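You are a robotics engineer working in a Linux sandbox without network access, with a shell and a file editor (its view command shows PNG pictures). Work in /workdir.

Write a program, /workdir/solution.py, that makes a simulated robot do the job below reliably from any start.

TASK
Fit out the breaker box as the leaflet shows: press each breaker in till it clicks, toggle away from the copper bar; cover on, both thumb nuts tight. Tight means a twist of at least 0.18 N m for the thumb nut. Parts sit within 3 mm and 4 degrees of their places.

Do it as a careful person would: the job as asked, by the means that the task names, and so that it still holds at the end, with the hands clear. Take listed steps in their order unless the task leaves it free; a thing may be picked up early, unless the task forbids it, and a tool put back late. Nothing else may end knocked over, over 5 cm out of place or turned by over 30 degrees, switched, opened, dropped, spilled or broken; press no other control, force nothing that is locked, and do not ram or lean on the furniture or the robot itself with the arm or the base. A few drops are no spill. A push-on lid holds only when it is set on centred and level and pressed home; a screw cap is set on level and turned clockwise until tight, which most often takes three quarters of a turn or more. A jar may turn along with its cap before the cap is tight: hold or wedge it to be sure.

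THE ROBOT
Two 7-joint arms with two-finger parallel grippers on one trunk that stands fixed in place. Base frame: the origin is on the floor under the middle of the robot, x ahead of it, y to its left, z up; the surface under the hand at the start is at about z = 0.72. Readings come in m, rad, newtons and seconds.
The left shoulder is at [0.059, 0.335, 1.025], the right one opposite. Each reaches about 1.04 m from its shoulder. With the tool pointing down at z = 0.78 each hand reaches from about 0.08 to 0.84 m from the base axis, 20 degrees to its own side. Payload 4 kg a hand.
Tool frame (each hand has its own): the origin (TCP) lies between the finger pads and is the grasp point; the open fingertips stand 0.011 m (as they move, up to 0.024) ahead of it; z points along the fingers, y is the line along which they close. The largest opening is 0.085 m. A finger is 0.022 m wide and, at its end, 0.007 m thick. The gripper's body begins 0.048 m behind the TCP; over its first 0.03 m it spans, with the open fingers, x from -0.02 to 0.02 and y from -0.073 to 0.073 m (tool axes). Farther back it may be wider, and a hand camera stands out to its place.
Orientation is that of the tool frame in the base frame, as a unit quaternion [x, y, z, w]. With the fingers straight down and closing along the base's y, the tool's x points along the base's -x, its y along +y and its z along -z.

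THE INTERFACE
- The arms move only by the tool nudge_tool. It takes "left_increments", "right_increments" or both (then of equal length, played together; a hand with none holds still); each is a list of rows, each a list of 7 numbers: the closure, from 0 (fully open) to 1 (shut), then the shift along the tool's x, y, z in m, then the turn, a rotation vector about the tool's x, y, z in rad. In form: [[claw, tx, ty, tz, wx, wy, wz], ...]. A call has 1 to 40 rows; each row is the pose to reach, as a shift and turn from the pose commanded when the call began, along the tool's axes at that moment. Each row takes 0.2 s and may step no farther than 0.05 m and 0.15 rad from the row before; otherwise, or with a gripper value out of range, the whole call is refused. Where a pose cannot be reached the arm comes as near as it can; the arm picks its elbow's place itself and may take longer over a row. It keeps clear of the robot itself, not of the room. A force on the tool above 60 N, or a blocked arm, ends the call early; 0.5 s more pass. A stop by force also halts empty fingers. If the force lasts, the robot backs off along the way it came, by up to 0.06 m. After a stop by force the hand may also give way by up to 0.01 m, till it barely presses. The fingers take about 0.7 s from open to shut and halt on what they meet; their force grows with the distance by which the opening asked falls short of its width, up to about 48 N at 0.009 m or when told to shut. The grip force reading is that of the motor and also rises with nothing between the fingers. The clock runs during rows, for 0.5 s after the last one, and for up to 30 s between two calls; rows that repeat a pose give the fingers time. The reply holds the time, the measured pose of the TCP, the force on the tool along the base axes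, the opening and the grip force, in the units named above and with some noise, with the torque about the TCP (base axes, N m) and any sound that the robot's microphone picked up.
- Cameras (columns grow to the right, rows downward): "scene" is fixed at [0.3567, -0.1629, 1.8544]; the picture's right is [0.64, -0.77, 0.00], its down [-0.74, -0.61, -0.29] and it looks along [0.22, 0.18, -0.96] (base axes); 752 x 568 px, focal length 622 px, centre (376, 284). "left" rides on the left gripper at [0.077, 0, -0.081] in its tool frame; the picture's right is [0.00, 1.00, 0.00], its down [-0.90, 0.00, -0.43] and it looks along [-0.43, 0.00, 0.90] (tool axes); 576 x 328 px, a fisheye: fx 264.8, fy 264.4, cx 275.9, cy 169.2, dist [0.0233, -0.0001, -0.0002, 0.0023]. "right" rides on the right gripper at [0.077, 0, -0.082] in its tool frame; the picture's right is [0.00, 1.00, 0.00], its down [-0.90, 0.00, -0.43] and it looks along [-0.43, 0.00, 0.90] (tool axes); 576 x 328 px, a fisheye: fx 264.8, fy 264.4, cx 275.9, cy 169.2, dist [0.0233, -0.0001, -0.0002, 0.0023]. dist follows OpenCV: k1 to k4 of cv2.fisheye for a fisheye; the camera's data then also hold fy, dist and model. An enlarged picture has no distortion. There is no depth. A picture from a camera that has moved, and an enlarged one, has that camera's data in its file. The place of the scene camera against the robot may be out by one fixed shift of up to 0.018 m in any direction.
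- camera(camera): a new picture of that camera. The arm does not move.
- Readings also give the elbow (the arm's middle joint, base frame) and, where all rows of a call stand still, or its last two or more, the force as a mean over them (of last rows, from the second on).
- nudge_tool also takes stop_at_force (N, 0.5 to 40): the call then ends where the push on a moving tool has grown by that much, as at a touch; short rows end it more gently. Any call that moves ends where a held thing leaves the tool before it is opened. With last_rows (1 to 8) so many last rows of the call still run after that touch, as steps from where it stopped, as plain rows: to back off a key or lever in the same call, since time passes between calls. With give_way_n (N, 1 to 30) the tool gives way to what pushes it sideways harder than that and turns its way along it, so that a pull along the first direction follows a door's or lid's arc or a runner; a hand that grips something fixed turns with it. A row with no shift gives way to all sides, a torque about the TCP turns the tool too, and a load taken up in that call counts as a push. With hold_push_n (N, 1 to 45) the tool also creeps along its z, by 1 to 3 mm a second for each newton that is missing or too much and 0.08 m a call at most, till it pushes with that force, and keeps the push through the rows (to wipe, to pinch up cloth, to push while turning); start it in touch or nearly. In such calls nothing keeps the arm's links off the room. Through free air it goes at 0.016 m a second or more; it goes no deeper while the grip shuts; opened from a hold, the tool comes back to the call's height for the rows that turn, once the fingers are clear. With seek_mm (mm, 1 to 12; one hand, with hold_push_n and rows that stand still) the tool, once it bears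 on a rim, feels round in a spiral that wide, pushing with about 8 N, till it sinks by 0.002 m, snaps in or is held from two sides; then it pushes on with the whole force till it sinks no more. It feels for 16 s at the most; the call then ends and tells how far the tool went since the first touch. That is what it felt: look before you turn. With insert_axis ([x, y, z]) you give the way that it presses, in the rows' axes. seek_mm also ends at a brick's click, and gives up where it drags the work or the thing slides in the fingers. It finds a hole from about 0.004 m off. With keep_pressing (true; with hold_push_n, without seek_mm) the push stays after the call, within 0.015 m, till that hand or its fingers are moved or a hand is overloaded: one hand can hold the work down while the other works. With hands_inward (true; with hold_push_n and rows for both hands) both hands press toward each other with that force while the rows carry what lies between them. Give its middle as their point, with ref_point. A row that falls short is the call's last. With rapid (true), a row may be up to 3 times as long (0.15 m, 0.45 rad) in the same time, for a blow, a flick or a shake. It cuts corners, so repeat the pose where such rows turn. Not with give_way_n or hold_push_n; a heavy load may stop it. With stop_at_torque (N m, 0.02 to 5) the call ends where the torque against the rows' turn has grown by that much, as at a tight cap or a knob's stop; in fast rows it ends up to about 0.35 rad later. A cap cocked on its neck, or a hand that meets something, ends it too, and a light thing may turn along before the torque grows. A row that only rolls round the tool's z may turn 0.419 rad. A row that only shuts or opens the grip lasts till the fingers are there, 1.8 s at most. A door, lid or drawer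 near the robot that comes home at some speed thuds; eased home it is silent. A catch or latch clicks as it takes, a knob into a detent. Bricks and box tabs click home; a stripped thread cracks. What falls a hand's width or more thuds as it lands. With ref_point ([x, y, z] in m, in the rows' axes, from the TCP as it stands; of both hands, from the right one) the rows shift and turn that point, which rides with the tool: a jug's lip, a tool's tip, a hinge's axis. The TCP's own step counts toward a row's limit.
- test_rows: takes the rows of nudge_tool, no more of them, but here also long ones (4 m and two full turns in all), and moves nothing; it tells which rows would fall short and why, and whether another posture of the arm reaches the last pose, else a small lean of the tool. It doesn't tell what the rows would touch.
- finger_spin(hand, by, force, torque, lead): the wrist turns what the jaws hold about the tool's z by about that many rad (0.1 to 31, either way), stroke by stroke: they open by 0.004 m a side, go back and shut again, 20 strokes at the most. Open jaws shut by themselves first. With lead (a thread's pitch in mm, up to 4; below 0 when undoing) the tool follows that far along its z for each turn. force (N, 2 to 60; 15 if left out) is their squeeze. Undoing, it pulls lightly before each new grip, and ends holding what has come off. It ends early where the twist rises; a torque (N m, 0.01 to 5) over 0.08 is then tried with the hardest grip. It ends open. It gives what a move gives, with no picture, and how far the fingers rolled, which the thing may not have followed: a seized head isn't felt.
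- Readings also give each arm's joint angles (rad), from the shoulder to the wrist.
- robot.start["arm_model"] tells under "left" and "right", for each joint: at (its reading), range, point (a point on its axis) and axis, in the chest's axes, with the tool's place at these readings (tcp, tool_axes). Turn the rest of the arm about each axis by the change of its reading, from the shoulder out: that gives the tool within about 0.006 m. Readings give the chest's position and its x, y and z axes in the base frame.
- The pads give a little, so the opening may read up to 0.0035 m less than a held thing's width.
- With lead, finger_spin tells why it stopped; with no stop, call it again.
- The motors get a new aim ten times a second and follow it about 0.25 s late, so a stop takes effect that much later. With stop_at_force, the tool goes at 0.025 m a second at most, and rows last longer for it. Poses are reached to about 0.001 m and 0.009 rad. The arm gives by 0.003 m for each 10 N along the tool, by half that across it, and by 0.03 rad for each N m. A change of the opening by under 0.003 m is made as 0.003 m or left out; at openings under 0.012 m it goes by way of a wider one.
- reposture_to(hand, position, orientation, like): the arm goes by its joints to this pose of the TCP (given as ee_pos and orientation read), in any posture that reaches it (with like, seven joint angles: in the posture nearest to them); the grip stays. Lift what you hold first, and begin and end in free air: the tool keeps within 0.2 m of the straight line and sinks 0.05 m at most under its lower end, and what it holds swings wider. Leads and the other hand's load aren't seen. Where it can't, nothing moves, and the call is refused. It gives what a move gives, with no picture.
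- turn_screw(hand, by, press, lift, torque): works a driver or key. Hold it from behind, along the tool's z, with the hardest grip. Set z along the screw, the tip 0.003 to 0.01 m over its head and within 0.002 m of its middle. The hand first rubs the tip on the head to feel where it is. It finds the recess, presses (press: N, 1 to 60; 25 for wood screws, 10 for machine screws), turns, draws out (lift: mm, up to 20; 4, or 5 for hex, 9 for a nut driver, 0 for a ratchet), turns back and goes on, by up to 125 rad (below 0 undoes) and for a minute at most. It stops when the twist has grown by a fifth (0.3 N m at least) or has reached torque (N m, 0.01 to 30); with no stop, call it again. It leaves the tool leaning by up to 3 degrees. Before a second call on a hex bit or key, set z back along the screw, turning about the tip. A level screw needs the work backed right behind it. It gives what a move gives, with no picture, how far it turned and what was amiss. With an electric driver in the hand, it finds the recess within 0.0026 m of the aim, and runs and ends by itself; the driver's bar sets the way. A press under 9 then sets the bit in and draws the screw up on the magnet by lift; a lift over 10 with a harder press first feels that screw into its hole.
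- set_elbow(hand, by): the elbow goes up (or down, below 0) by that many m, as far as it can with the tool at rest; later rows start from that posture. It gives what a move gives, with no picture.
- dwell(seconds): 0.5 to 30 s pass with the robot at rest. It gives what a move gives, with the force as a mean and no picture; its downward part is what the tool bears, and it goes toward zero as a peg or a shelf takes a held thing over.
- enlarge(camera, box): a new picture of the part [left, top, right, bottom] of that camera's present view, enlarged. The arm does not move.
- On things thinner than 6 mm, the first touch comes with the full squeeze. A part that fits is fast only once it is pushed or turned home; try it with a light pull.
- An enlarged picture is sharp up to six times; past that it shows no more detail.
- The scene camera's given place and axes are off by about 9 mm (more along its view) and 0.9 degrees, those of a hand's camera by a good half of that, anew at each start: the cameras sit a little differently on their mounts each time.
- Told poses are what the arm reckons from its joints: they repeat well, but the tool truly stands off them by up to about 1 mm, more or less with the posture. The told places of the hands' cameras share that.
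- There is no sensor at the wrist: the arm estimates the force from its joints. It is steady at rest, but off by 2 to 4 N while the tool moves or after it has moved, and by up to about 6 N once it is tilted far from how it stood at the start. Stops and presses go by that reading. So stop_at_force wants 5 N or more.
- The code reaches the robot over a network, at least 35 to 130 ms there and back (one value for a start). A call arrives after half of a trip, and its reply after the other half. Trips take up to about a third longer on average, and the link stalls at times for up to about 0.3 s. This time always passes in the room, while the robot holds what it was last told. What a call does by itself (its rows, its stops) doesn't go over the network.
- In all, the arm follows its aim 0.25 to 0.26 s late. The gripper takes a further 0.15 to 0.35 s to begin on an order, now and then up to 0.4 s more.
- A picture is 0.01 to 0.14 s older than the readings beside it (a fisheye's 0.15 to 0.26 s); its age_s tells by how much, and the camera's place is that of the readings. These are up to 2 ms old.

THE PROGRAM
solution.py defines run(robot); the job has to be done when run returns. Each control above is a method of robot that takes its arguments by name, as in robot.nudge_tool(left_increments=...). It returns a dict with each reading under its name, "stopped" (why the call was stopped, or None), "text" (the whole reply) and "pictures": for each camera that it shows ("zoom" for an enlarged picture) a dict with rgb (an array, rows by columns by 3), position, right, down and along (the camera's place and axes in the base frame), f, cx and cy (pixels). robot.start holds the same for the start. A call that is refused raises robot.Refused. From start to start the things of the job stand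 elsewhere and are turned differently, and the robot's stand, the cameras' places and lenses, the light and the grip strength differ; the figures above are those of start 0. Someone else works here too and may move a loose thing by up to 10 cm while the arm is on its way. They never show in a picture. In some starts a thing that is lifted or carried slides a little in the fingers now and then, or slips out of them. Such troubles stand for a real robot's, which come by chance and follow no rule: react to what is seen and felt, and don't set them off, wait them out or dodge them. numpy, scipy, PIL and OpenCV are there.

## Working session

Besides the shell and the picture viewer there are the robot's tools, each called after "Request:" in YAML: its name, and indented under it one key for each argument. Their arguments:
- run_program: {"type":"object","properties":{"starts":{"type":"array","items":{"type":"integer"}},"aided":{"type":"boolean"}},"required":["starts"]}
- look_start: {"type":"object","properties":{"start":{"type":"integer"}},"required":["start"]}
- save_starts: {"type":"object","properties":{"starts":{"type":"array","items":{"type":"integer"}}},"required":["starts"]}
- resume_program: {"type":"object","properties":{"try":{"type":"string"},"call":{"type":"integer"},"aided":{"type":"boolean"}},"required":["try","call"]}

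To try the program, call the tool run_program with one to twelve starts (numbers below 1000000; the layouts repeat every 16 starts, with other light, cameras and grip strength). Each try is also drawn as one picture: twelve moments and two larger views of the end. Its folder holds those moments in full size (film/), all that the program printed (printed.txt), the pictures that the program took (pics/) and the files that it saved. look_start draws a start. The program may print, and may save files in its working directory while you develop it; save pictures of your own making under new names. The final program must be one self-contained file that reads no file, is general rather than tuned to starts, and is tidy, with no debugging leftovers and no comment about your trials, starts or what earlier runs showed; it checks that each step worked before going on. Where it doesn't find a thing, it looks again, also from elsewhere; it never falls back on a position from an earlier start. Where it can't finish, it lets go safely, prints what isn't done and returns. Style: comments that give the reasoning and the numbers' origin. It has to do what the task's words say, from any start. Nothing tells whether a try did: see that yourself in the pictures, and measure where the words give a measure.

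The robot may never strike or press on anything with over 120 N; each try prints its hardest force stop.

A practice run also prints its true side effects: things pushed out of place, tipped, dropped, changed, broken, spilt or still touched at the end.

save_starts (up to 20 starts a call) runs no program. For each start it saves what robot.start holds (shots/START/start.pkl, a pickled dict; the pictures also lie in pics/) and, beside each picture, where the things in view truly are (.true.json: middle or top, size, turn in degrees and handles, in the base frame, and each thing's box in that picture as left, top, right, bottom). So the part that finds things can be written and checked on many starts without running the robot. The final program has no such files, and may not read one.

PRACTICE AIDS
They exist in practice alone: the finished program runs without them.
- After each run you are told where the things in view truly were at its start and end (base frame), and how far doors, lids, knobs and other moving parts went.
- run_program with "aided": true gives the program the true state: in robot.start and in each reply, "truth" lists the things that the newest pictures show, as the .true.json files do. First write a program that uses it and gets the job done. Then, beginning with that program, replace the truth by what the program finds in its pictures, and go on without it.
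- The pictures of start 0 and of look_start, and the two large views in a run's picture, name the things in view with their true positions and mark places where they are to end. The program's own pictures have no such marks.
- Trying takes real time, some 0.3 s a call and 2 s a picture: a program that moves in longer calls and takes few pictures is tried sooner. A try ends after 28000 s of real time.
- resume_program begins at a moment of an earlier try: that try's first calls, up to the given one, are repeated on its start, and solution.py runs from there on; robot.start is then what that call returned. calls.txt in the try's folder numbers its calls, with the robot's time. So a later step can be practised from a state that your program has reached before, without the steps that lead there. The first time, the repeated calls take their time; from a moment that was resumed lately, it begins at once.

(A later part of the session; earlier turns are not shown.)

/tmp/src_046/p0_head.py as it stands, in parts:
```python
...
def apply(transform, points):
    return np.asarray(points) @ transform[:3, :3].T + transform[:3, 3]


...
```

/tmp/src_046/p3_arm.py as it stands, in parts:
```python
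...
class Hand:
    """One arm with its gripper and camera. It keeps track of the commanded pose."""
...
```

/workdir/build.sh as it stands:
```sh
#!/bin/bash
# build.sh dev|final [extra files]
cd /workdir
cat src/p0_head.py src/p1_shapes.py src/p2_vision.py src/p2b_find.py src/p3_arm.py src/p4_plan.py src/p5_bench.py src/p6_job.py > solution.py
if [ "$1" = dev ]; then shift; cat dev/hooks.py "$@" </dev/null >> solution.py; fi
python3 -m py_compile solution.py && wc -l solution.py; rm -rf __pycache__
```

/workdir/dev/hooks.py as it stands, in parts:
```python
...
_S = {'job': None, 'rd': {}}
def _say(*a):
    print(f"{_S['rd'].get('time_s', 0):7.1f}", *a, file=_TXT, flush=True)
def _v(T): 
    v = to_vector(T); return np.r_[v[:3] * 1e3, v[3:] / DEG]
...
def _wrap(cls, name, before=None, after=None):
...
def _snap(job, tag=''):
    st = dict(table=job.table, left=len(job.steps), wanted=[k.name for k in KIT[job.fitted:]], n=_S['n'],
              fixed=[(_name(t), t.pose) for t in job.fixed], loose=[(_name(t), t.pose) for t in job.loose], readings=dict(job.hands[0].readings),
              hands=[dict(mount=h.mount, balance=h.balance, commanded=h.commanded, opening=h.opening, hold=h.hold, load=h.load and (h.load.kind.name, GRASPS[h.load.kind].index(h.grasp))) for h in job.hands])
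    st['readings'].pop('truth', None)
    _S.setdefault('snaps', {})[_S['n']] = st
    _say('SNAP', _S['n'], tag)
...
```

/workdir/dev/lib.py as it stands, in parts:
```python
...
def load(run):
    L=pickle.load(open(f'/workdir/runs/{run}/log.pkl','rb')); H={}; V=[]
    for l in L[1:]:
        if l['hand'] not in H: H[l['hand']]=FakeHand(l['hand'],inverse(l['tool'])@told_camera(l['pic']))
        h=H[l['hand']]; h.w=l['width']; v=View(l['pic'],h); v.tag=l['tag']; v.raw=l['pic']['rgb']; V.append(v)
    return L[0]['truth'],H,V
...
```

View /workdir/runs/046_start910003/film.png

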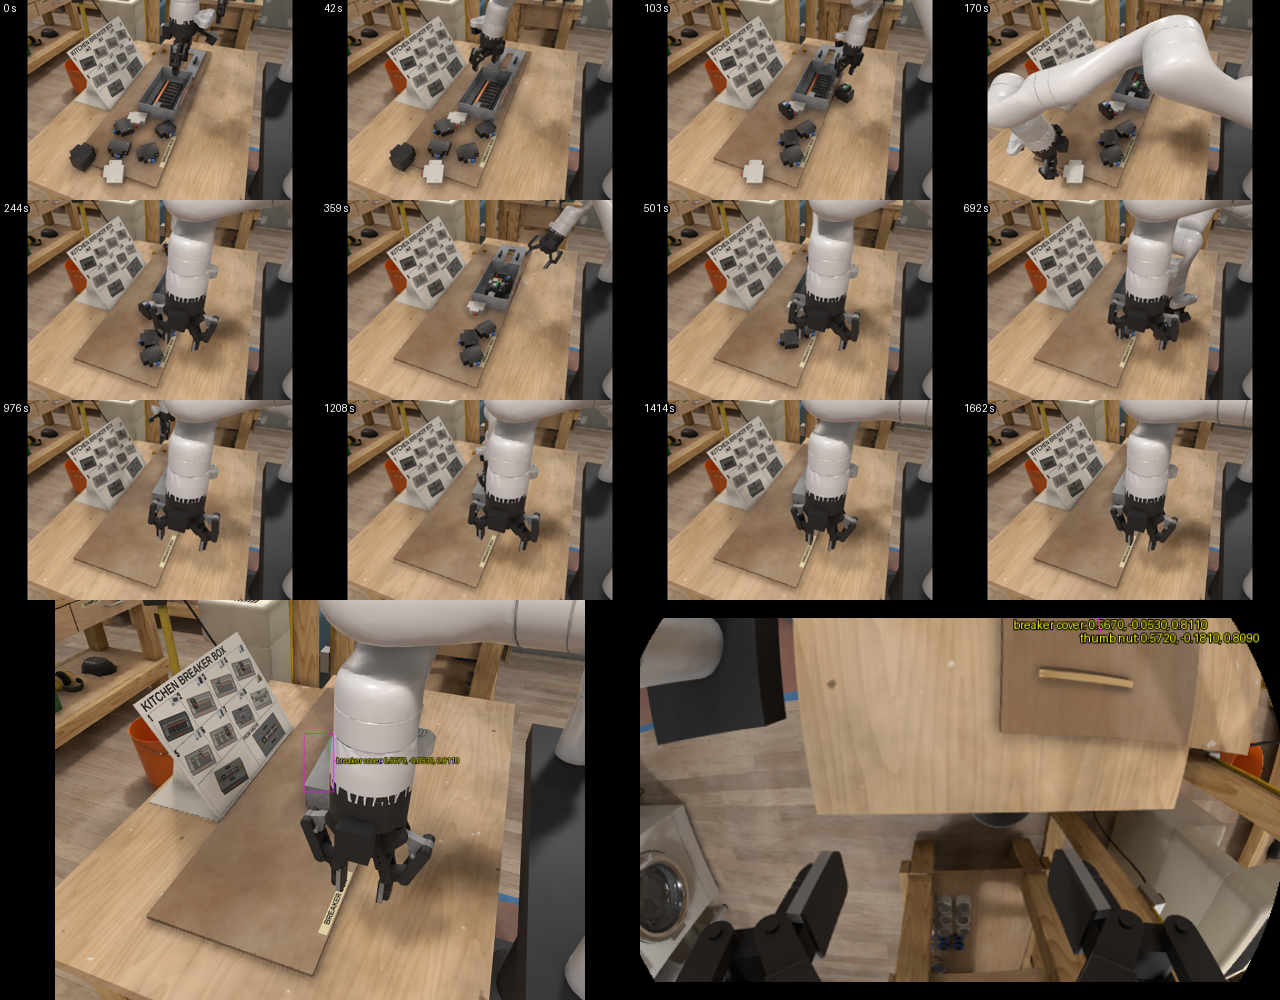

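```bash
cd /workdir && awk '$2>38 && $2<110' runs/046_start910003/calls.txt | tr '\n' ';'; echo; ls runs/046_start910003/pics | sort -n | head -60 | tr '\n' ' '; ls runs/046_start910003/film; cat runs/042_start910003/printed.txt; cat dev/hooks.py
```

```text
19 38.2 s nudge_tool;20 38.2 s enlarge;21 40.3 s nudge_tool;22 40.4 s enlarge;23 42.5 s nudge_tool;24 42.5 s enlarge;25 46.4 s nudge_tool;26 50.6 s nudge_tool;27 50.6 s enlarge;28 52.7 s nudge_tool;29 52.8 s enlarge;30 54.8 s nudge_tool;31 54.9 s enlarge;32 57.0 s nudge_tool;33 57.0 s enlarge;34 81.2 s nudge_tool;35 84.9 s nudge_tool;36 84.9 s enlarge;37 86.4 s nudge_tool;38 88.3 s nudge_tool;39 90.1 s nudge_tool;40 91.8 s nudge_tool;41 94.0 s nudge_tool;42 94.1 s enlarge;43 102.5 s nudge_tool;44 103.7 s nudge_tool;45 107.0 s nudge_tool;46 108.7 s nudge_tool;47 108.8 s enlarge;
000_left.json 000_left.png 000_right.json 000_right.png 000_scene.json 000_scene.png 001_zoom.json 001_zoom.png 002_zoom.json 002_zoom.png 006_zoom.json 006_zoom.png 009_zoom.json 009_zoom.png 011_zoom.json 011_zoom.png 015_zoom.json 015_zoom.png 018_zoom.json 018_zoom.png 020_zoom.json 020_zoom.png 023_zoom.json 023_zoom.png 025_zoom.json 025_zoom.png 027_zoom.json 027_zoom.png 030_zoom.json 030_zoom.png 034_zoom.json 034_zoom.png 036_zoom.json 036_zoom.png 038_zoom.json 038_zoom.png 041_zoom.json 041_zoom.png 045_zoom.json 045_zoom.png 053_zoom.json 053_zoom.png 060_zoom.json 060_zoom.png 062_zoom.json 062_zoom.png 065_zoom.json 065_zoom.png 072_zoom.json 072_zoom.png 075_zoom.json 075_zoom.png 078_zoom.json 078_zoom.png 090_zoom.json 090_zoom.png 097_zoom.json 097_zoom.png 102_zoom.json 102_zoom.png 00_0s.png
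01_42s.png
02_103s.png
03_170s.png
04_244s.png
05_359s.png
06_501s.png
07_692s.png
08_976s.png
09_1208s.png
10_1414s.png
11_1662s.png
Trouble: the double breaker slipped in the right hand.
Trouble: the single breaker slipped in the right hand.
Trouble: the ground-fault breaker slipped in the left hand.
Trouble: no ground-fault breaker is to be seen.
Trouble: no ground-fault breaker is to be seen.
Trouble: no ground-fault breaker is to be seen.
Trouble: no ground-fault breaker is to be seen.
Trouble: no ground-fault breaker is to be seen.
Trouble: no ground-fault breaker is to be seen.
Trouble: no ground-fault breaker is to be seen.
Trouble: no ground-fault breaker is to be seen.
Trouble: no ground-fault breaker is to be seen.
Trouble: no ground-fault breaker is to be seen.
Trouble: no ground-fault breaker is to be seen.
Trouble: no ground-fault breaker is to be seen.
Trouble: no ground-fault breaker is to be seen.
Not done: the ground-fault breaker in place 5, the single breaker in place 6, the single breaker in place 7, the cover, the left thumb nut, the right thumb nut


# ======== development hooks (not part of the final program)
import pickle, time, sys, traceback
np.set_printoptions(precision=1, suppress=True, linewidth=200)
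_LOG, _TXT = [], open('log.txt', 'w')
_S = {'job': None, 'rd': {}}
def _say(*a):
    print(f"{_S['rd'].get('time_s', 0):7.1f}", *a, file=_TXT, flush=True)
def _v(T): 
    v = to_vector(T); return np.r_[v[:3] * 1e3, v[3:] / DEG]
_call = Hand.call
def _call2(self, control, **kw):
    _S['rd'] = self.readings
    r = _call(self, control, **kw)
    _S['n'] = _S.get('n', 0) + 1
    q = np.array(self.read('joint angles'))
    if np.any(q < JOINT_LOW - 0.2) or np.any(q > JOINT_HIGH + 0.2) or q[1] < 0.1: _say(f"#{_S['n']} POSTURE", self.name, q.round(2).tolist(), self.tool[:3, 3] * 1e3)
    if _S['n'] > _S.get('limit', 1300): raise SystemError('too long')
    if control == 'enlarge':
        job = _S['job']; pic = dict(r['pictures']['zoom'])
        pic['jpg'] = cv2.imencode('.png', pic.pop('rgb'))[1]
        who = [f.name for f in traceback.extract_stack()[-6:-1]]
        _LOG.append(dict(pic=pic, hand=self.name, lens=self.lens, mount=self.mount, balance=self.balance, width=self.read('grip_width'), who=who, n=_S['n'],
                         hold=self.hold, load=self.load and self.load.kind.name, truth=r.get('truth'), widths=[k.slots for k in ROW[:job.fitted]], extra=(job.fitted > 7, [-1, 1][:max(job.fitted - 8, 0)]),
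                         things=[(_name(t), t.pose) for t in job.things()]))
        _say(f"#{_S['n']} pic {len(_LOG)-1}", self.name[0], who[-2], who[-3])
    else:
        opts = {k: v for k, v in kw.items() if 'increments' not in k and k not in ('hand', 'position', 'orientation', 'like')}
        if opts or r.get('stopped') or r.get('heard') or control != 'nudge_tool':
            extra = {k: r[k] for k in ('heard', 'fingers rolled', 'strokes') if k in r}
            _say(f"#{_S['n']}", control[:6], self.name[0], opts, 'p', self.tool[:3, 3] * 1e3, 'F', np.array(self.read('wrist_force')), 'w', round(self.read('grip_width') * 1e3, 1), extra or '', (r.get('stopped') or '').replace('the force on the tool changed by as much as was asked','TOUCH').replace('stopped in ','').split(';')[0])
    return r
Hand.call = _call2
def _wrap(cls, name, before=None, after=None):
    f = getattr(cls, name)
    def g(self, *a, **k):
        s = before(self, *a, **k) if before else None
        try: r = f(self, *a, **k)
        except Trouble as t:
            if not getattr(t, 'said', 0): _say('TROUBLE in', name, t.args, t.where is not None and t.where * 1e3); t.said = 1
            raise
        if after: after(self, s, r, *a, **k)
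        return r
    setattr(cls, name, g)
_merit = merit
def merit(*a, **k):
    r = _merit(*a, **k); _S.setdefault('m', []).append(round(float(r[0]), 2)); return r
_fit = fit
def fit(*a, **k):
    r = _fit(*a, **k); _S.setdefault('f', []).append(round(float(r[1]), 2)); _S['last'] = r[0]; return r
def _clr(): _S['m'] = []; _S['f'] = []
def _tilt(T): return round(float(np.degrees(np.arccos(np.clip(T[2, 2], -1, 1)))))
_wrap(Job, 'grip', lambda s, h, t, g: _say('PICK', h.name, t.kind.name, t.middle * 1e3, 'tilt', _tilt(t.pose), 'width', g.width, 'final', g.final, 'ODD' * (g not in GRASPS[t.kind]), 'fwd', g.tool[:3, 2], 'tooltilt', 180 - _tilt(t.pose @ g.tool)))
_wrap(Job, 'confirm', lambda s, t, v: (_clr(), t.pose)[1], lambda s, p, r, t, v: _say(' confirm', t.kind.name, r, _S['m'][0], len(_S['m']), _S['m'][-2:], _v(inverse(p) @ t.pose)))
_wrap(Job, 'check_hold', lambda s, h, v=None: _clr(), lambda s, p, r, h, v=None: _say(' hold', r, _S['f'][0], max(_S['f']), len(_S['f']), _v(h.hold @ h.grasp.tool)))
_wrap(Job, 'find_on_stud', lambda s, *a: _clr(), lambda s, p, r, seat: _say(' ON STUD', _S['m'], _v(inverse(s.box.pose @ seat) @ r)))
_isf = Job.is_fast
def _isf2(hand):
    r = _isf(hand); _say(' FAST', r); return r
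Job.is_fast = staticmethod(_isf2)
_wrap(Job, 'check_box', lambda s, v: (_clr(), s.box.pose)[1], lambda s, p, r, v: _say(' box', r, _S['f'][0] if _S['f'] else 0, max(_S['f'], default=0), len(_S['f']), _v(inverse(p) @ s.box.pose)[[0, 1, 2, 5]]))
_wrap(Job, 'tune_camera', lambda s, h: _clr(), lambda s, p, r, h: _say('TUNE', h.name, _v(h.mount), _S['f'][-3:], s.box.pose[:3, 3] * 1e3, round(heading(s.box.pose) / DEG, 2), h.balance * 100))
_wrap(Job, 'find_fixtures', lambda s, v: _clr(), lambda s, p, r, v: _say('FIXTURES', _S['f'][:6], len(_S['f']), [_v(inverse(s.box.pose) @ t.pose)[[0, 1, 5]] for t in s.fixed[1:]]))
_wrap(Job, 'update', None, lambda s, p, r, v, **k: _say('STOCK', k or '', [(t.kind.name[:3], (t.middle * 1e3).round().astype(int).tolist(), _tilt(t.pose)) for t in s.loose], 'missing', [k.name for k in set(KIT) if s.missing(k)]))
_wrap(Job, 'unwind', lambda s, h: _say('UNWIND', h.name, h.tool[:3, 3] * 1e3, h.read('joint angles')))
_wrap(Job, 'lower', None, lambda s, p, r, h, place, *a, **k: _say(' lower ->', round(r * 1e3, 1), 'in box', _v(inverse(s.box.pose) @ h.load.pose)))
_wrap(Job, 'drag', lambda s, h, t, tool, way: _say('DRAG', h.name, t.kind.name, t.middle * 1e3, way[0] * 1e3, way[-1] * 1e3, 'tooltilt', 180 - _tilt(tool), round(time.process_time(), 1)))
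_wrap(Job, 'wind_back', None, lambda s, p, r, h, top: _say('WIND', h.name, round(heading(r) / DEG), h.read('joint angles'), h.tool[:2, 0] * 100))
for _n in ('set_aside', 'fit_breaker', 'put_cover_on', 'start_nut', 'tighten', 'make_room', 'take_stock', 'free_hands', 'put_down'):
    _wrap(Job, _n, lambda s, *a, _n=_n, **k: _say(_n.upper(), round(time.process_time(), 1)))
[_wrap(Job, _n) for _n in ('move', 'aim', 'lift', 'mind_load')]
_KINDS = {k.name: k for k in (DOUBLE, GROUND_FAULT, SINGLE, NUT_KIND, COVER_KIND, BOX_KIND)}
def _name(t): return t.kind.name if t.kind else {BOARD: 'board', LEAFLET: 'leaflet', WALL: 'wall'}[t.shape]
def _snap(job, tag=''):
    st = dict(table=job.table, left=len(job.steps), wanted=[k.name for k in KIT[job.fitted:]], n=_S['n'],
              fixed=[(_name(t), t.pose) for t in job.fixed], loose=[(_name(t), t.pose) for t in job.loose], readings=dict(job.hands[0].readings),
              hands=[dict(mount=h.mount, balance=h.balance, commanded=h.commanded, opening=h.opening, hold=h.hold, load=h.load and (h.load.kind.name, GRASPS[h.load.kind].index(h.grasp))) for h in job.hands])
    st['readings'].pop('truth', None)
    _S.setdefault('snaps', {})[_S['n']] = st
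    _say('SNAP', _S['n'], tag)
def _restore(robot, run, n):
    D = pickle.load(open(f'/workdir/runs/{run}/snaps.pkl', 'rb')); st = D[n]
    class R:
        start = D['start']
        def __getattr__(s, k): return getattr(robot, k)
    job = Job(R()); job.table = st['table']
    job.steps = job.steps[-st.get('left', len(st['wanted'])):]; st['fixed'] = st['fixed'][:3]
    mk = lambda n, p: Thing(_KINDS.get(n), p, {'board': BOARD, 'leaflet': LEAFLET}.get(n))
    job.fixed, job.loose = [mk(*a) for a in st['fixed']], [mk(*a) for a in st['loose']]
    job.box, job.board = job.fixed[:2]; job.fixed.append(Thing(None, job.board.pose, WALL)); job.note(10 - len(st['wanted'])); job.hands[0].readings.update(st['readings']); _S['n'] = n; _S['start'] = D['start']
    for h, d in zip(job.hands, st['hands']):
        ld = d.pop('load'); h.__dict__.update(d)
        if ld: h.load = Thing(_KINDS[ld[0]], h.tool @ h.hold); h.grasp = GRASPS[h.load.kind][ld[1]]
    return job
[_wrap(Job, _n, lambda s, *a: _snap(s, s.steps[0][0])) for _n in ('fit_breaker', 'put_cover_on', 'fit_nut')]
def _go_on(robot, run, n):
    job = _restore(robot, run, n)
    while job.steps and job.insist(job.steps[0][1]): job.steps.pop(0)
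    job.finish(); print('left', len(job.steps))
_wrap(Job, 'fetch', None, lambda s, p, r, *a: _snap(s, 'fetched'))
_init = Job.__init__
def _init2(self, robot): _S['job'] = self; _S['start'] = robot.start; _init(self, robot)
Job.__init__ = _init2
_run = run
def run(robot):
    try: globals().get('_test', _run)(robot)
    except Exception: _say(traceback.format_exc()); raise
    finally:
        _say('END cpu', time.process_time()); pickle.dump(_LOG, open('log.pkl', 'wb')); pickle.dump({**_S.get('snaps', {}), 'start': _S.get('start')}, open('snaps.pkl', 'wb'))
```

```bash
cd /workdir/runs/046_start910003 && python3 - <<'E'
import cv2, json, numpy as np
ims=[]
for n in ('038','041','045','053'):
    im=cv2.imread(f'pics/{n}_zoom.png'); d=json.load(open(f'pics/{n}_zoom.json'))
    print(n, im.shape, {k:(np.round(v,3).tolist() if isinstance(v,list) else v) for k,v in d.items() if k in('position','along','right')})
    ims.append(cv2.resize(im,(640,int(640*im.shape[0]/im.shape[1]))))
for n in ('01_42s','02_103s'):
    im=cv2.imread(f'film/{n}.png'); print(im.shape); ims.append(cv2.resize(im,(640,int(640*im.shape[0]/im.shape[1]))))
H=max(i.shape[0] for i in ims)
ims=[np.pad(i,((0,H-i.shape[0]),(0,0),(0,0))) for i in ims]
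cv2.imwrite('/tmp/m.png',np.vstack([np.hstack(ims[k:k+2]) for k in (0,2,4)]))
E
```

```text
038 (576, 576, 3) {'position': [0.623, -0.297, 1.062], 'right': [1.0, 0.002, -0.001], 'along': [-0.0, -0.184, -0.983]}
041 (576, 576, 3) {'position': [0.623, -0.427, 1.062], 'right': [1.0, 0.001, -0.0], 'along': [-0.0, -0.185, -0.983]}
045 (576, 576, 3) {'position': [0.827, 0.456, 0.923], 'right': [-0.122, -0.992, 0.004], 'along': [-0.428, 0.05, -0.902]}
053 (576, 576, 3) {'position': [0.827, 0.456, 0.879], 'right': [-0.122, -0.992, 0.003], 'along': [-0.427, 0.05, -0.903]}
(400, 640, 3)
(400, 640, 3)
```

View /tmp/m.png

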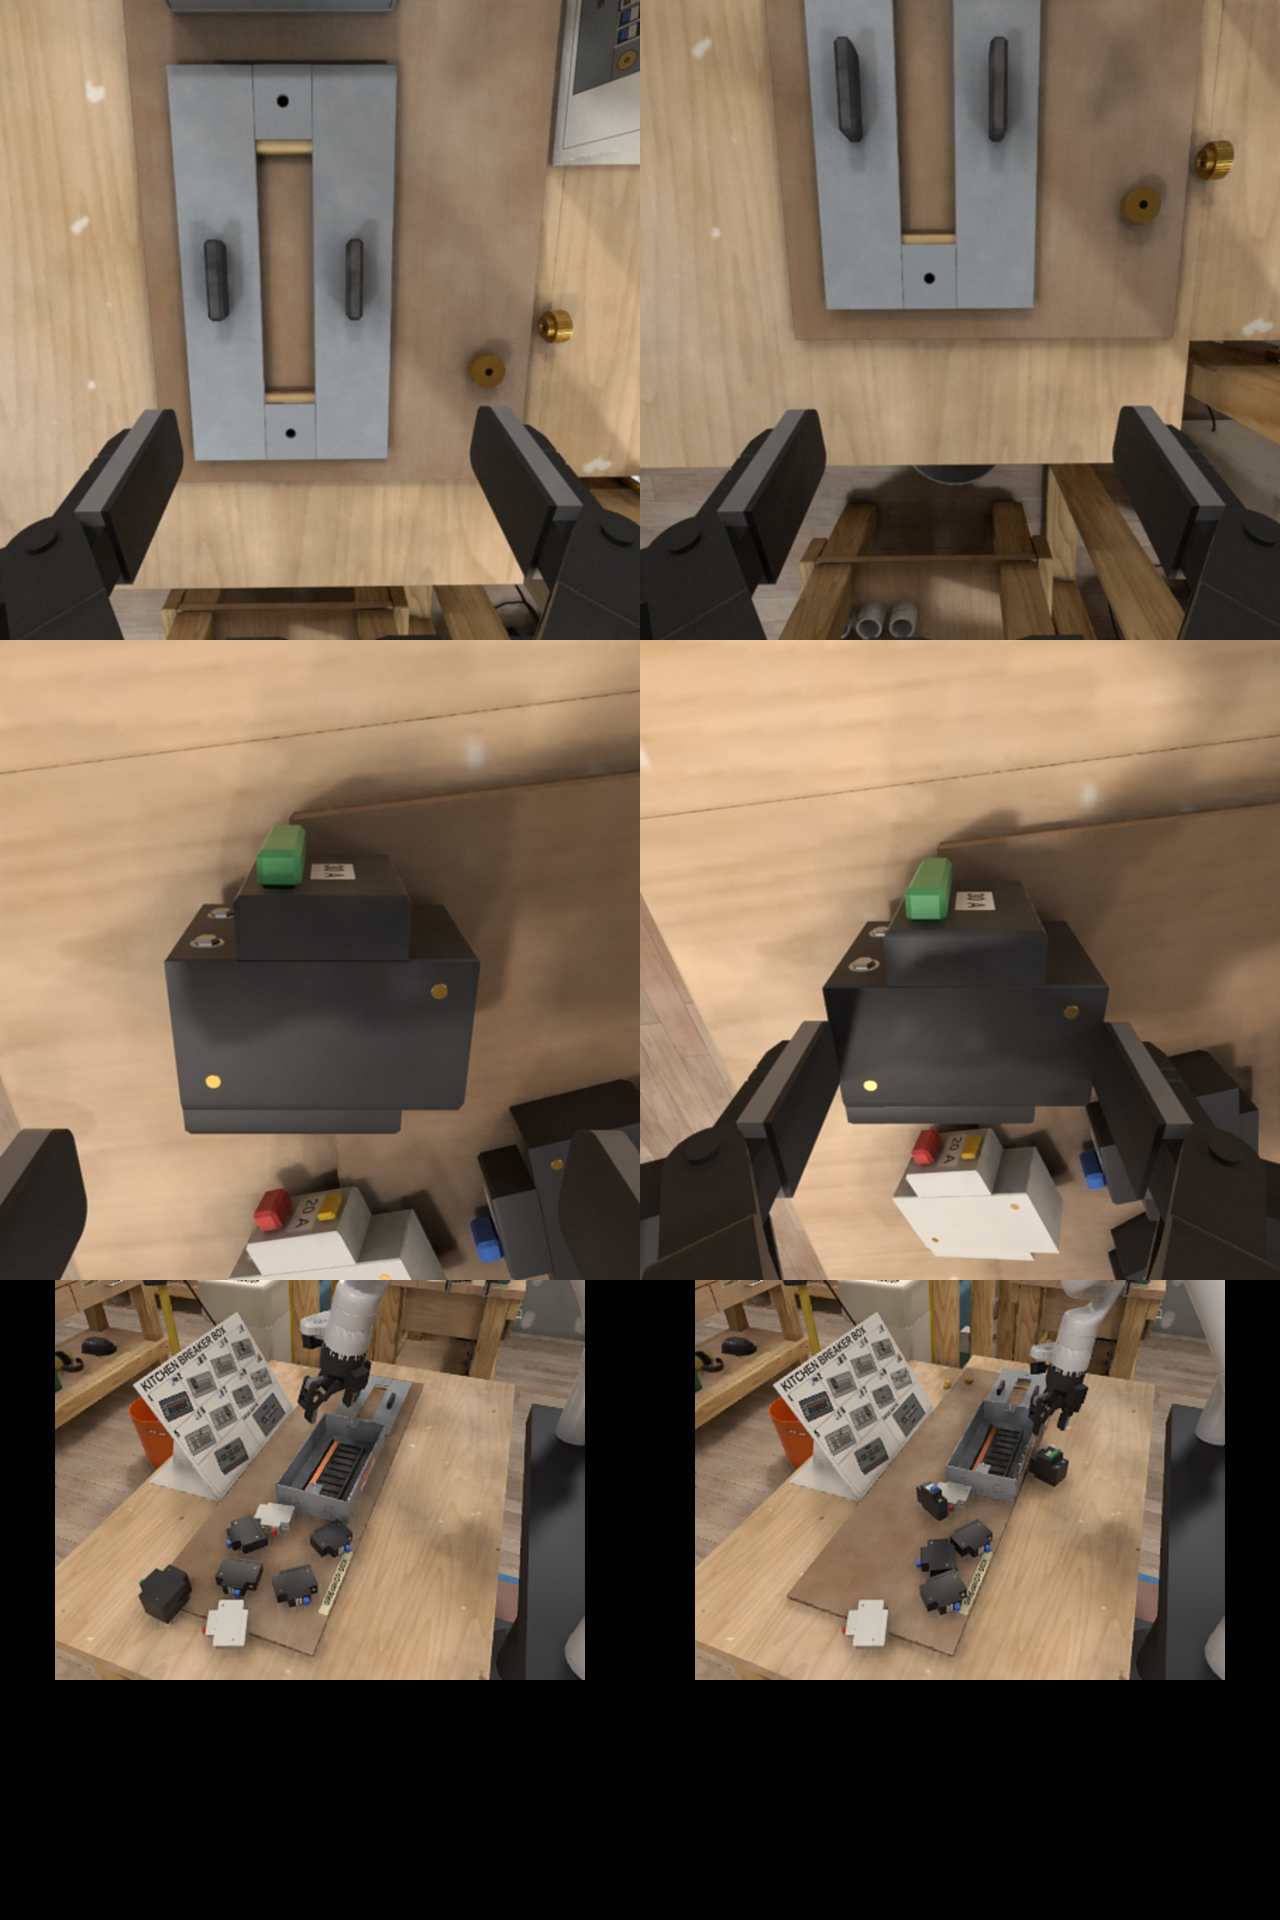

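```bash
cd /workdir && cat > solution.py <<'E'
def run(robot):
    print(robot.start["text"])
E
cat src/p3_arm.py; cat src/p4_plan.py
```

```text
# ---------------------------------------------------------------------------- the arms

OPEN = 0.085
# Elbow up, wrist bent downward. The arms mirror each other, so both take these angles.
EASY_POSTURE = np.array([0.0, 0.8, -0.3, 1.3, 0.1, 1.1, 0.0])
# Planned postures keep off the joints' ends, and off the stretched elbow and wrist. Nor do
# they bend the wrist upward, as the way there leads through the stretched one.
JOINT_LOW = np.array([-2.0, 0.05, -2.0, 0.22, -1.5, 0.35, -2.85])
JOINT_HIGH = np.array([2.0, 1.60, 2.0, 2.35, 1.5, 1.92, 2.85])


class Kinematics:
    """The arm model of robot.start, for many postures at once."""

    def __init__(self, model, chest):
        self.at = np.array(model["at"])
        self.points = apply(chest, model["point"])
        self.axes = unit(np.array(model["axis"]) @ chest[:3, :3].T)
        self.tool = chest @ pose(model["tcp"], np.array(model["tool_axes"]).T)
        self.cross = np.array([np.cross(np.eye(3), axis) for axis in self.axes])
        self.sense = np.sign(self.axes[6] @ self.tool[:3, 2])      # of the last joint, about the tool's z

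    def forward(self, joints):
        """Tool poses, with a point and the direction of each joint's axis."""
        count = len(joints)
        rotation, offset = np.tile(np.eye(3), (count, 1, 1)), np.zeros((count, 3))
        points, axes = np.empty((count, 7, 3)), np.empty((count, 7, 3))
        for j, cross in enumerate(self.cross):
            points[:, j] = rotation @ self.points[j] + offset
            axes[:, j] = rotation @ self.axes[j]
            angle = (joints[:, j] - self.at[j])[:, None, None]
            rotation = rotation @ (np.eye(3) + np.sin(angle) * cross
                                   + (1 - np.cos(angle)) * (cross @ cross))
            offset = points[:, j] - rotation @ self.points[j]
        chain = np.tile(np.eye(4), (count, 1, 1))
        chain[:, :3, :3], chain[:, :3, 3] = rotation, offset
        return chain @ self.tool, points, axes

    def solve(self, targets, any_roll=False):
        """Postures for the tool poses, and what each costs (infinite: out of reach)."""
        targets = np.asarray(targets)
        joints = np.tile(EASY_POSTURE, (len(targets), 1))
        for step in range(45):
            tools, points, axes = self.forward(joints)
            # The last joint only rolls the tool, so it is set outright.
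            relative = tools[:, :3, :3].transpose(0, 2, 1) @ targets[:, :3, :3]
            roll = np.arctan2(relative[:, 1, 0] - relative[:, 0, 1],
                              relative[:, 0, 0] + relative[:, 1, 1])
            miss = np.concatenate([targets[:, :3, 3] - tools[:, :3, 3],
                                   0.3 * (targets[:, :3, 2] - tools[:, :3, 2])], axis=1)
            if step == 44:
                break
            axes, points = axes[:, :6], points[:, :6]
            jacobian = np.concatenate([np.cross(axes, tools[:, None, :3, 3] - points),
                                       0.3 * np.cross(axes, tools[:, None, :3, 2])], axis=2)
            ease = (0.15 if step < 30 else 0.0) * (EASY_POSTURE - joints)[:, :6]
            normal = jacobian @ jacobian.transpose(0, 2, 1) + 3e-4 * np.eye(6)
            left = miss - np.einsum("nji,nj->ni", jacobian, ease)
            change = ease + np.linalg.solve(normal, jacobian @ left[:, :, None])[:, :, 0]
            change *= np.minimum(1, 0.4 / np.maximum(np.abs(change).max(1, keepdims=True), 1e-9))
            joints[:, :6] = np.clip(joints[:, :6] + change, JOINT_LOW[:6], JOINT_HIGH[:6])
        joints[:, 6] = roll * self.sense
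        # How far wrist or tool go over to the other side, where the other hand waits 0.49 m out.
        across = np.max(-np.sign(self.points[1, 1]) * np.c_[points[:, 5, 1], tools[:, 1, 3]], axis=1)
        reached = ((np.linalg.norm(miss, axis=1) < 1.0 * MM) & (across < 0.36)
                   & (any_roll | (np.abs(joints[:, 6]) < JOINT_HIGH[6]))
                   & (points[:, 3, 2] > 1.0)            # the elbow well over the table
                   & (points[:, 5, 0] > 0.22))          # the wrist clear of the trunk
        room = np.minimum(joints - JOINT_LOW, JOINT_HIGH - joints)
        cost = (np.maximum(0.4 - room, 0).sum(axis=1) * 2 + 10 * np.maximum(across - 0.2, 0)
                + 0.15 * np.sum((joints - EASY_POSTURE)[:, :6] ** 2, axis=1))
        return joints, np.where(reached, cost, np.inf)


class Hand:
    """One arm with its gripper and camera. It keeps track of the commanded pose."""

    def __init__(self, robot, name, readings):
        self.robot, self.name, self.readings = robot, name, readings
        self.side = 1 if name == "left" else -1
        chest = pose(readings["chest position"], np.array(readings["chest axes"]).T)
        self.kinematics = Kinematics(robot.start["arm_model"][name], chest)
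        self.commanded = self.tool
        self.opening = OPEN
        self.load = None                   # the thing held
        self.grasp = None                  # how it was taken
        self.hold = np.eye(4)              # its pose in the tool frame
        self.clicked = False               # whether a click was heard since this was reset
        self.lens = inverse(self.tool) @ told_camera(robot.start["pictures"][name])
        self.mount = np.eye(4)             # the camera's true pose within its told one
        self.balance = np.ones(3, np.float32)
        self.first_view = View(robot.start["pictures"][name], self)

    def read(self, key):
        return self.readings[f"{self.name}_{key}"]

    @property
    def tool(self):
        return pose(self.read("ee_pos"), Rotation.from_quat(self.read("orientation")).as_matrix())

    def call(self, control, **arguments):
        try:
            reply = getattr(self.robot, control)(**arguments)
        except self.robot.Refused as refusal:
            raise Trouble(f"{control} was refused: {refusal}") from refusal
        self.readings.update({k: v for k, v in reply.items() if k != "pictures"})
        self.clicked |= "snap" in str(reply.get("heard"))
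        return reply

    def look(self, point=None, radius=1.0):
        """An enlarged picture of what lies within the radius of a point, or of all ahead."""
        fisheye = self.first_view
        local = (0, 0, 1) if point is None else apply(inverse(self.tool @ self.lens @ self.mount), point)
        half = np.clip(fisheye.focal[0] * np.arctan2(radius, np.linalg.norm(local)), 30, 160)
        centre = np.clip(fisheye.pixels(np.array(local, float)), half, fisheye.size - half)
        box = [int(value) for value in (*(centre - half), *(centre + half))]
        return View(self.call("enlarge", camera=self.name, box=box)["pictures"]["zoom"], self)

    def rows(self, poses, stride=0.045):
        """Rows through the poses, within 0.05 m and 0.15 rad of each other."""
        origin, rows, last = inverse(self.commanded), [], np.zeros(6)
        for target in poses:
            vector = to_vector(origin @ target)
            step = vector - last
            count = int(max(np.linalg.norm(step[:3]) / stride, np.linalg.norm(step[3:]) / 0.14)) + 1
            rows += [[1 - self.opening / OPEN, *(last + step * k / count).tolist()]
                     for k in range(1, count + 1)]
            last = vector
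        return rows

    def play(self, poses, settle=0, stride=0.045, **options):
        """Goes through the poses, in as many calls as it takes, till a call is stopped."""
        poses = list(poses) + [poses[-1]] * settle
        while poses:
            count = 1                      # a rotation vector flips at pi: stay under that
            while (count < len(poses) and gap(self.commanded, poses[count])[1] < 2.4
                   and len(self.rows(poses[:count + 1], stride)) <= 40):
                count += 1
            reply = self.call("nudge_tool", **options,
                              **{f"{self.name}_increments": self.rows(poses[:count], stride)})
            self.commanded, poses = poses[count - 1], poses[count:]
            if reply["stopped"] or not self.is_at(self.commanded, 6 * MM, 3 * DEG):
                self.commanded = self.tool
                break
        return reply

    def feel(self, target, force, slack=2.5 * MM):
        """Goes to a pose till it touches.

        The force is only reckoned, and now and then stops the tool in free air. So a stop
        that is more than the slack short of the pose counts only the third time.
        """
        for _ in range(3):
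            reply = self.play([target], settle=1, stop_at_force=force)
            if self.is_at(target, slack) or "force" not in (reply["stopped"] or ""):
                break
        return reply

    def is_at(self, target, distance=2.5 * MM, angle=1.5 * DEG):
        return within(target, self.tool, distance, angle)

    def set_opening(self, opening):
        """Opens or shuts the fingers where the hand is, and tells their true opening."""
        self.opening = float(np.clip(opening, 0.0, OPEN))
        self.play([self.commanded], settle=2)
        return self.read("grip_width")


# ---------------------------------------------------------------------------- planning

class Terrain:
    """The heights of all that stands on the table, in cells of 2 mm; of what reaches down below a level, if given."""

    CELL, CORNER, SIZE = 2 * MM, np.array([0.1, -0.9]), (550, 900)
    MARGINS = (1, 3, 6)                    # cells by which the things are taken to be wider

    def __init__(self, things, table, below=np.inf):
        self.heights = np.full(self.SIZE, table, np.float32)
        for thing in things:
            for hull in thing.shape.hulls:
                corners = self.cells(apply(thing.pose, hull.points))
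                area = tuple(slice(along.min(), along.max() + 1) for along in corners)
                ground = np.moveaxis(np.mgrid[area], 0, -1) * self.CELL + self.CORNER
                planes = hull.equations @ inverse(thing.pose)
                rise = np.where(np.abs(planes[:, 2]) < 1e-6, 1e-6, planes[:, 2])
                levels = -(ground @ planes[:, :2].T + planes[:, 3]) / rise
                top, bottom = levels[..., rise > 0].min(axis=-1), levels[..., rise < 0].max(axis=-1)
                self.heights[area] = np.maximum(self.heights[area], np.where(bottom <= np.minimum(top, below), top, 0))
        self.widened = [cv2.dilate(self.heights, cv2.getStructuringElement(cv2.MORPH_ELLIPSE, (2 * m + 1,) * 2))
                        for m in self.MARGINS]

    def cells(self, points):
        index = np.rint((points[..., :2] - self.CORNER) / self.CELL).astype(np.int32)
        return tuple(np.clip(index[..., k], 0, self.SIZE[k] - 1) for k in (0, 1))

    def headroom(self, poses, points):
        """For each margin and pose, how far the lowest of the points stays over the terrain."""
        result = np.empty((len(self.MARGINS), len(poses)))
        for k, place in enumerate(poses):
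            world = apply(place, points)
            cells = self.cells(world)
            result[:, k] = [np.min(world[:, 2] - heights[cells]) for heights in self.widened]
        return result


@lru_cache(maxsize=None)
def hand_points(*openings):
    """Points all over the hand, at each of these openings in mm."""
    return np.vstack([gripper_shape(round(opening)).skin for opening in openings] + [WRIST.skin])


class Grasp:
    """A way to hold a thing: its fingertips' middle in mm, their direction, and the closing axis."""

    def __init__(self, tip, forward, closing, width, cost, play=7.0, final=False):
        forward, closing = np.array(forward, float), np.array(closing, float)
        self.tool = pose(np.array(tip) * MM - fingertip(width * MM) * forward,
                         np.array([np.cross(closing, forward), closing, forward]).T)
        self.width, self.opening = width, min(width + 2 * play, OPEN / MM)
        self.cost, self.final = cost, final


def leaning(angle, toward):
    """The way that fingers point which come from above, but lean toward a level direction."""
    return -np.sin(angle * DEG) * np.array(toward) - np.cos(angle * DEG) * np.array([0, 0, 1])


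def breaker_grasps(slots):
    """A pad is 22 mm wide, and its corners stay 2.5 mm off the shoulders and off the table."""
    half, grasps = slots * PITCH / 2, []
    for flip in (1, -1):
        along = (0, flip, 0)
        # Only the nose, taken straight from above, leaves room for the neighbours in the box.
        grasps += [Grasp((0, 0, SHOULDER + 2), (0, 0, -1), along, 40, 0.0, final=True)]
        for side in (1, -1):
            for angle in (35, 45, 55, 70, 90, 110, 125):
                sin, cos = np.sin(angle * DEG), abs(np.cos(angle * DEG))
                x = side * max(2.5 - half + 11 * cos, -9 * sin)
                forward = leaning(angle, (side, 0, 0))
                grasps += [Grasp((x, 0, 30 + 8 * forward[2]), forward, along, 74, 0.3)]
                if angle <= 90:
                    grasps += [Grasp((x, 0, SHOULDER + 2.5 + 11 * sin), forward, along, 40, 0.5)]
            # From a shoulder to the base or the notch, where both of its ends are blocked.
            for (end, low), lean in product(((-34, 0.0), (35, 8.5)), (-25, 0, 25)):
                sin, cos = np.sin(lean * DEG), np.cos(lean * DEG)
                if lean * end >= 0:
                    grasps += [Grasp((side * max(2.5 - half + 11 * abs(sin), -9), end, (SHOULDER + low) / 2),
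                                     (-side * cos, -sin, 0), (0, 0, flip), SHOULDER - low, 1.5)]
        # Across its thickness, for one that stands on an end or on its head.
        for angle in range(-135, 181, 45):
            forward = leaning(angle, (0, 1, 0))
            grasps += [Grasp((0, 0, 32) - 2 * forward, forward, (flip, 0, 0), 2 * half, 1.0)]
    return grasps


def nut_grasps():
    """Across the knurled disc, which lies 5 to 17 mm over the hub's end; on its side, also by its faces."""
    grasps = [Grasp((0, 0, NUT_TOP / 2) + 2.5 * forward, forward, (0, 0, sign), NUT_TOP, 1.0)
              for angle, sign in product(np.arange(-45, 46, 15) * DEG, (1, -1))
              for forward in [np.array([-np.cos(angle), np.sin(angle), 0])]]
    for yaw in np.arange(12) * 30 * DEG:
        toward, closing = np.array([np.cos(yaw), np.sin(yaw), 0]), (-np.sin(yaw), np.cos(yaw), 0)
        grasps += [Grasp((0, 0, 7.5), (0, 0, -1), closing, 26, 0.0, final=True)]
        for angle, sign in product((20, 35, 45, 55, 70, 90, 110, 125, 135, 145, 160), (1, -1)):
            sin = np.sin(angle * DEG)
            clear = max(7.5, 2.5 + 11 * sin)
            height = clear if angle < 60 else 11 if angle < 120 else NUT_TOP - clear
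            grasps += [Grasp((0, 0, height) - 4 * sin * toward, leaning(angle, toward),
                             sign * np.array(closing), 26, 0.5 + 0.5 * (angle > 120))]
    return grasps


@lru_cache(maxsize=None)
def odd_grasps(shape):
    """For a breaker in a tight spot: wherever the pads meet opposite faces of its case on 70 mm2 (six points)."""
    grasps, case = [], shape.skin[:, 2] < (NOSE_TOP + 0.5) * MM
    for axes, angle in product((np.roll(np.eye(3), k, axis=0) for k in range(3)), np.arange(24) * 15 * DEG):
        axes = turn(y=angle)[:3, :3] @ axes                    # across the pads, closing, forward
        x, y, z = axes @ shape.skin.T / MM
        for across, reach in product(np.arange(x.min(), x.max(), 6), (6, 10, 15, 22, 30)):
            aside = np.abs(x - across)
            tip = z[aside < 12.5].min() + reach
            between_pads = y[(aside < 12.5) & (z < tip + 1.5)]
            faces = between_pads.min(), between_pads.max()
            covered = case & (aside < 10) & (z < tip - 1)
            first, second = (np.c_[x, z][covered & (np.abs(y - face) < 1.2)] for face in faces)
            opposite = np.any(np.linalg.norm(first[:, None] - second, axis=2) < 2.6, axis=1).sum()
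            if opposite >= 6 and np.ptp(faces) < 78 and z[aside < 22].min() > tip - 52:    # short of the palm
                grasps += [Grasp((across, np.mean(faces), tip) @ axes, axes[2], flip * axes[1],
                                 round(np.ptp(faces)), 16 / opposite, play=4.0) for flip in (1, -1)]
    return grasps


GRASPS = {kind: breaker_grasps(kind.slots) for kind in ROW}
GRASPS[NUT_KIND] = nut_grasps()
GRASPS[COVER_KIND] = [Grasp((0, side * HANDLE_Y, PLATE + 3), (0, 0, -1), (0, flip, 0), 12, 0.0, 10, True)
                      for side, flip in product((1, -1), repeat=2)]

ENTRY = shift(z=-25 * MM)                  # the last stretch to a grasp runs along the fingers
HOVER = shift(z=55 * MM)                   # and the one before it straight down


def grasp_costs(hands, terrain, tools, points, free=False):
    """What it costs each hand to come to each tool pose; infinite where it can't.

    With free, the room at these poses is known to be enough and isn't checked.
    """
    costs = np.full((len(hands), len(tools)), np.inf)
    index = np.flatnonzero(tools[:, 2, 2] < -np.cos(63 * DEG))
    crowding = np.zeros(len(tools))
    for stage in () if free else (np.eye(4), shift(z=-12 * MM), ENTRY):
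        room = terrain.headroom(tools[index] @ stage, points)
        tight = (room[1] < 0.5 * MM) * 1.5 + (room[2] < 0) * 0.4 + (room[0] < 1.5 * MM) * 0.5
        crowding[index] = np.maximum(crowding[index], tight)
        index = index[room[0] > 0.3 * MM]
    if len(index):
        for k, hand in enumerate(hands):
            low = hand.kinematics.solve(tools[index])[1]
            high = hand.kinematics.solve(HOVER @ tools[index] @ ENTRY)[1]
            costs[k, index] = np.maximum(low, high) + crowding[index]
    return costs


def cost_table(hands, grasps, terrain, places, goal=False):
    """What it costs to hold a thing at these places, by hand, grasp and place."""
    costs = np.full((len(hands), len(grasps), len(places)), np.inf)
    for size in {(grasp.width, grasp.opening) for grasp in grasps if len(places)}:
        group = [k for k, grasp in enumerate(grasps)
                 if (grasp.width, grasp.opening) == size and (grasp.final or not goal)]
        if group:
            tools = np.concatenate([places @ grasps[k].tool for k in group])
            found = grasp_costs(hands, terrain, tools, hand_points(*size), goal)
            costs[:, group] = found.reshape(len(hands), len(group), len(places))
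    return costs + np.array([grasp.cost for grasp in grasps])[:, None] / 2


class Plan:
    """The cheapest ways to get a thing to its goal, by way of resting places if need be.

    places[0] is the goal. value[p] is what it costs to go on from place p, and
    onward[h, g] what it costs once hand h holds the thing by grasp g.
    """

    REGRASP = 4.0                          # the cost of setting a thing down and taking it anew

    def __init__(self, hands, terrain, kind, goal, rests):
        self.places = np.array([goal, *rests])
        costs = np.concatenate([cost_table(hands, GRASPS[kind], terrain, self.places[:1], goal=True),
                                cost_table(hands, GRASPS[kind], terrain, self.places[1:])], axis=2)
        self.value = np.r_[0, np.full(len(rests), np.inf)]
        for _ in range(4):
            self.onward = np.min(costs + self.value, axis=2)
            self.value[1:] = self.REGRASP + np.min(costs + self.onward[:, :, None], axis=(0, 1))[1:]


def ways_to(hand, end):
    """Ways from the hand's pose to another, the plainest first."""
    def lean(tool):
        return turn(*swing((0, 0, -1), tool[:3, 2]))

    start = hand.commanded
    first, last = (heading(inverse(lean(tool)) @ tool @ FINGERS_DOWN) for tool in (start, end))
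    least = (last - first + np.pi) % (2 * np.pi) - np.pi
    # Straight or bent toward the middle of the arm's reach, and either way round the upright.
    for bend, yaw in product((0, 0.5, 1), (least, least - np.copysign(2 * np.pi, least))):
        count = int(max(gap(start, end)[0] / 0.03, (abs(yaw) + gap(lean(start), lean(end))[1]) / 0.13)) + 1
        way = []
        for share in np.linspace(0, 1, count + 1):
            blend = (1 - share) * start + share * end
            blend[:2, 3] += bend * np.sin(np.pi * share) * ([0.48, 0.22 * hand.side] - blend[:2, 3])
            way.append(shift(*blend[:3, 3]) @ lean(blend) @ turn(z=first + share * yaw) @ FINGERS_DOWN)
        yield np.array(way)
    # Else the way on which each joint turns evenly, as that stays within their ranges.
    first, last = hand.kinematics.solve([start, end])[0]
    first[6] += 2 * np.pi * np.round((hand.read("joint angles")[6] - first[6]) / (2 * np.pi))
    count = int(np.max(np.abs(last - first) / ([0.04] * 6 + [0.13]))) + 1
    yield np.array([start, *hand.kinematics.forward(np.linspace(first, last, count + 1))[0][1:]])


def lifted(way, terrain, points):
    """The way raised till it passes 25 mm over everything, with slopes of 1 in 1."""
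    need = way[:, 2, 3] + np.maximum(25 * MM - terrain.headroom(way, points)[-1], 0)
    steps = np.arange(len(way))
    raised = way.copy()
    raised[:, 2, 3] = np.max(need - 0.025 * np.maximum(np.abs(steps - steps[:, None]) - 1, 0), axis=1)
    return raised


def can_follow(hand, way):
    """Whether the arm reaches all of a way, and its last joint gets round without meeting its end."""
    joints, costs = hand.kinematics.solve(way, any_roll=True)
    roll, now = np.unwrap(joints[:, 6]), hand.read("joint angles")[6]
    roll += 2 * np.pi * np.round((now - roll[0]) / (2 * np.pi))
    limit = max(JOINT_HIGH[6], abs(roll[0])) + 0.1
    return (np.isfinite(costs[2:-2]).all() and np.abs(np.diff(roll)).max() < 1
            and np.abs(roll).max() < limit and abs(roll[-1]) < np.pi)
```

Request:
resume_program:
  try: "046_start910003"
  call: 43

```text
start 910003: the program ran to its end; ended at 103 s after 0 calls; force stops 1, the hardest at 65 N; side effects: none; picture: runs/047_start910003/film.png
truly, at the start (base frame, m): breaker cover middle [0.595, -0.31, 0.753], turned -90.0 degrees; double breaker middle [0.759, 0.465, 0.757], turned 125.0 degrees; ground-fault breaker middle [0.632, 0.477, 0.743], turned 90.0 degrees; single breaker middle [0.525, 0.24, 0.744], turned -39.0 degrees; single breaker middle [0.698, 0.289, 0.744], turned -141.0 degrees; ground-fault breaker middle [0.66, 0.228, 0.744], turned -89.0 degrees; single breaker middle [0.551, 0.369, 0.744], turned -58.0 degrees; single breaker middle [0.658, 0.386, 0.744], turned -88.0 degrees; thumb nut middle [0.758, -0.385, 0.74], turned 0.0 degrees; thumb nut middle [0.816, -0.351, 0.733], turned -86.0 degrees; breaker box middle [0.595, 0.03, 0.771], turned -90.0 degrees; breaker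 box kit board middle [0.64, -0.01, 0.73], turned -90.0 degrees
truly, at the end (base frame, m): breaker cover middle [0.593, -0.355, 0.753], turned -88.0 degrees; double breaker middle [0.435, -0.039, 0.757], turned -111.0 degrees; ground-fault breaker middle [0.632, 0.477, 0.743], turned 90.0 degrees; single breaker middle [0.525, 0.24, 0.744], turned -48.0 degrees; single breaker middle [0.64, 0.178, 0.769], turned -119.0 degrees; ground-fault breaker middle [0.612, 0.137, 0.744], turned -104.0 degrees; single breaker middle [0.531, 0.377, 0.744], turned -60.0 degrees; single breaker middle [0.577, 0.307, 0.744], turned -160.0 degrees; thumb nut middle [0.758, -0.385, 0.74], turned 0.0 degrees; thumb nut middle [0.816, -0.351, 0.733], turned -86.0 degrees; breaker box middle [0.566, -0.053, 0.771], turned -88.0 degrees; breaker box kit board middle [0.639, -0.01, 0.73], turned -90.0 degrees
time_s: 102.5
left_ee_pos: [0.4442, -0.0373, 0.863]
left_orientation: [0.944, -0.325, 0.044, -0.032]
left_wrist_force: [-2.7, -1.1, -3.0]
left_torque: [0.1, -0.32, -0.04]
left_grip_width: 0.0632
left_gripper_force: 0.4
left_joint angles: [0.565, 0.716, -0.422, 1.517, 0.459, 0.962, -0.49]
left_elbow: [0.294, 0.188, 1.3438]
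right_ee_pos: [0.4097, -0.4907, 1.0212]
right_orientation: [0.706, 0.708, 0.001, 0.0]
right_wrist_force: [0.9, -1.1, -0.2]
right_torque: [0.2, 0.1, 0.12]
right_grip_width: 0.0852
right_gripper_force: 0.1
right_joint angles: [-0.721, 0.236, -0.36, 1.689, 0.086, 1.234, 1.916]
right_elbow: [0.1281, -0.3981, 1.4351]
left joints allow a turn about the tool's z of: [4.014, -3.665]
chest position: [0.0, -0.0002, 1.0248]
chest axes: [[1.0, -0.0001, 0.0], [0.0001, 1.0, 0.0003], [0.0, -0.0003, 1.0]]
stops so far: 1, the hardest at 65 N
stopped in row 25 (left hand): the force on the tool passed its limit at 65 N (the readings are from after the stop); the commanded pose is now the measured one
```

```bash
cd /workdir && cat > /tmp/t.py <<'E'
_S['limit'] = 43
_play = Hand.play
def _play2(self, poses, *a, **k):
    if _S.get('n', 0) >= 40:
        _say('PLAY from', _v(self.commanded), len(poses))
        for p in poses: _say('   ', p[:3, 3] * 1e3, 'z', p[:3, 2] * 100, 'x', p[:3, 0] * 100, 'low', round(apply(p @ self.hold, self.load.shape.corners)[:, 2].min() * 1e3, 1) if self.load else '')
        _S.setdefault('snaps', {})['play%d' % _S['n']] = (self.commanded, np.array(poses), self.hold)
    return _play(self, poses, *a, **k)
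Hand.play = _play2
_wrap(Job, 'set_aside', lambda s, *a, **k: _snap(s, 'aside'))
E
./build.sh dev /tmp/t.py
```

```text
2322 solution.py
```

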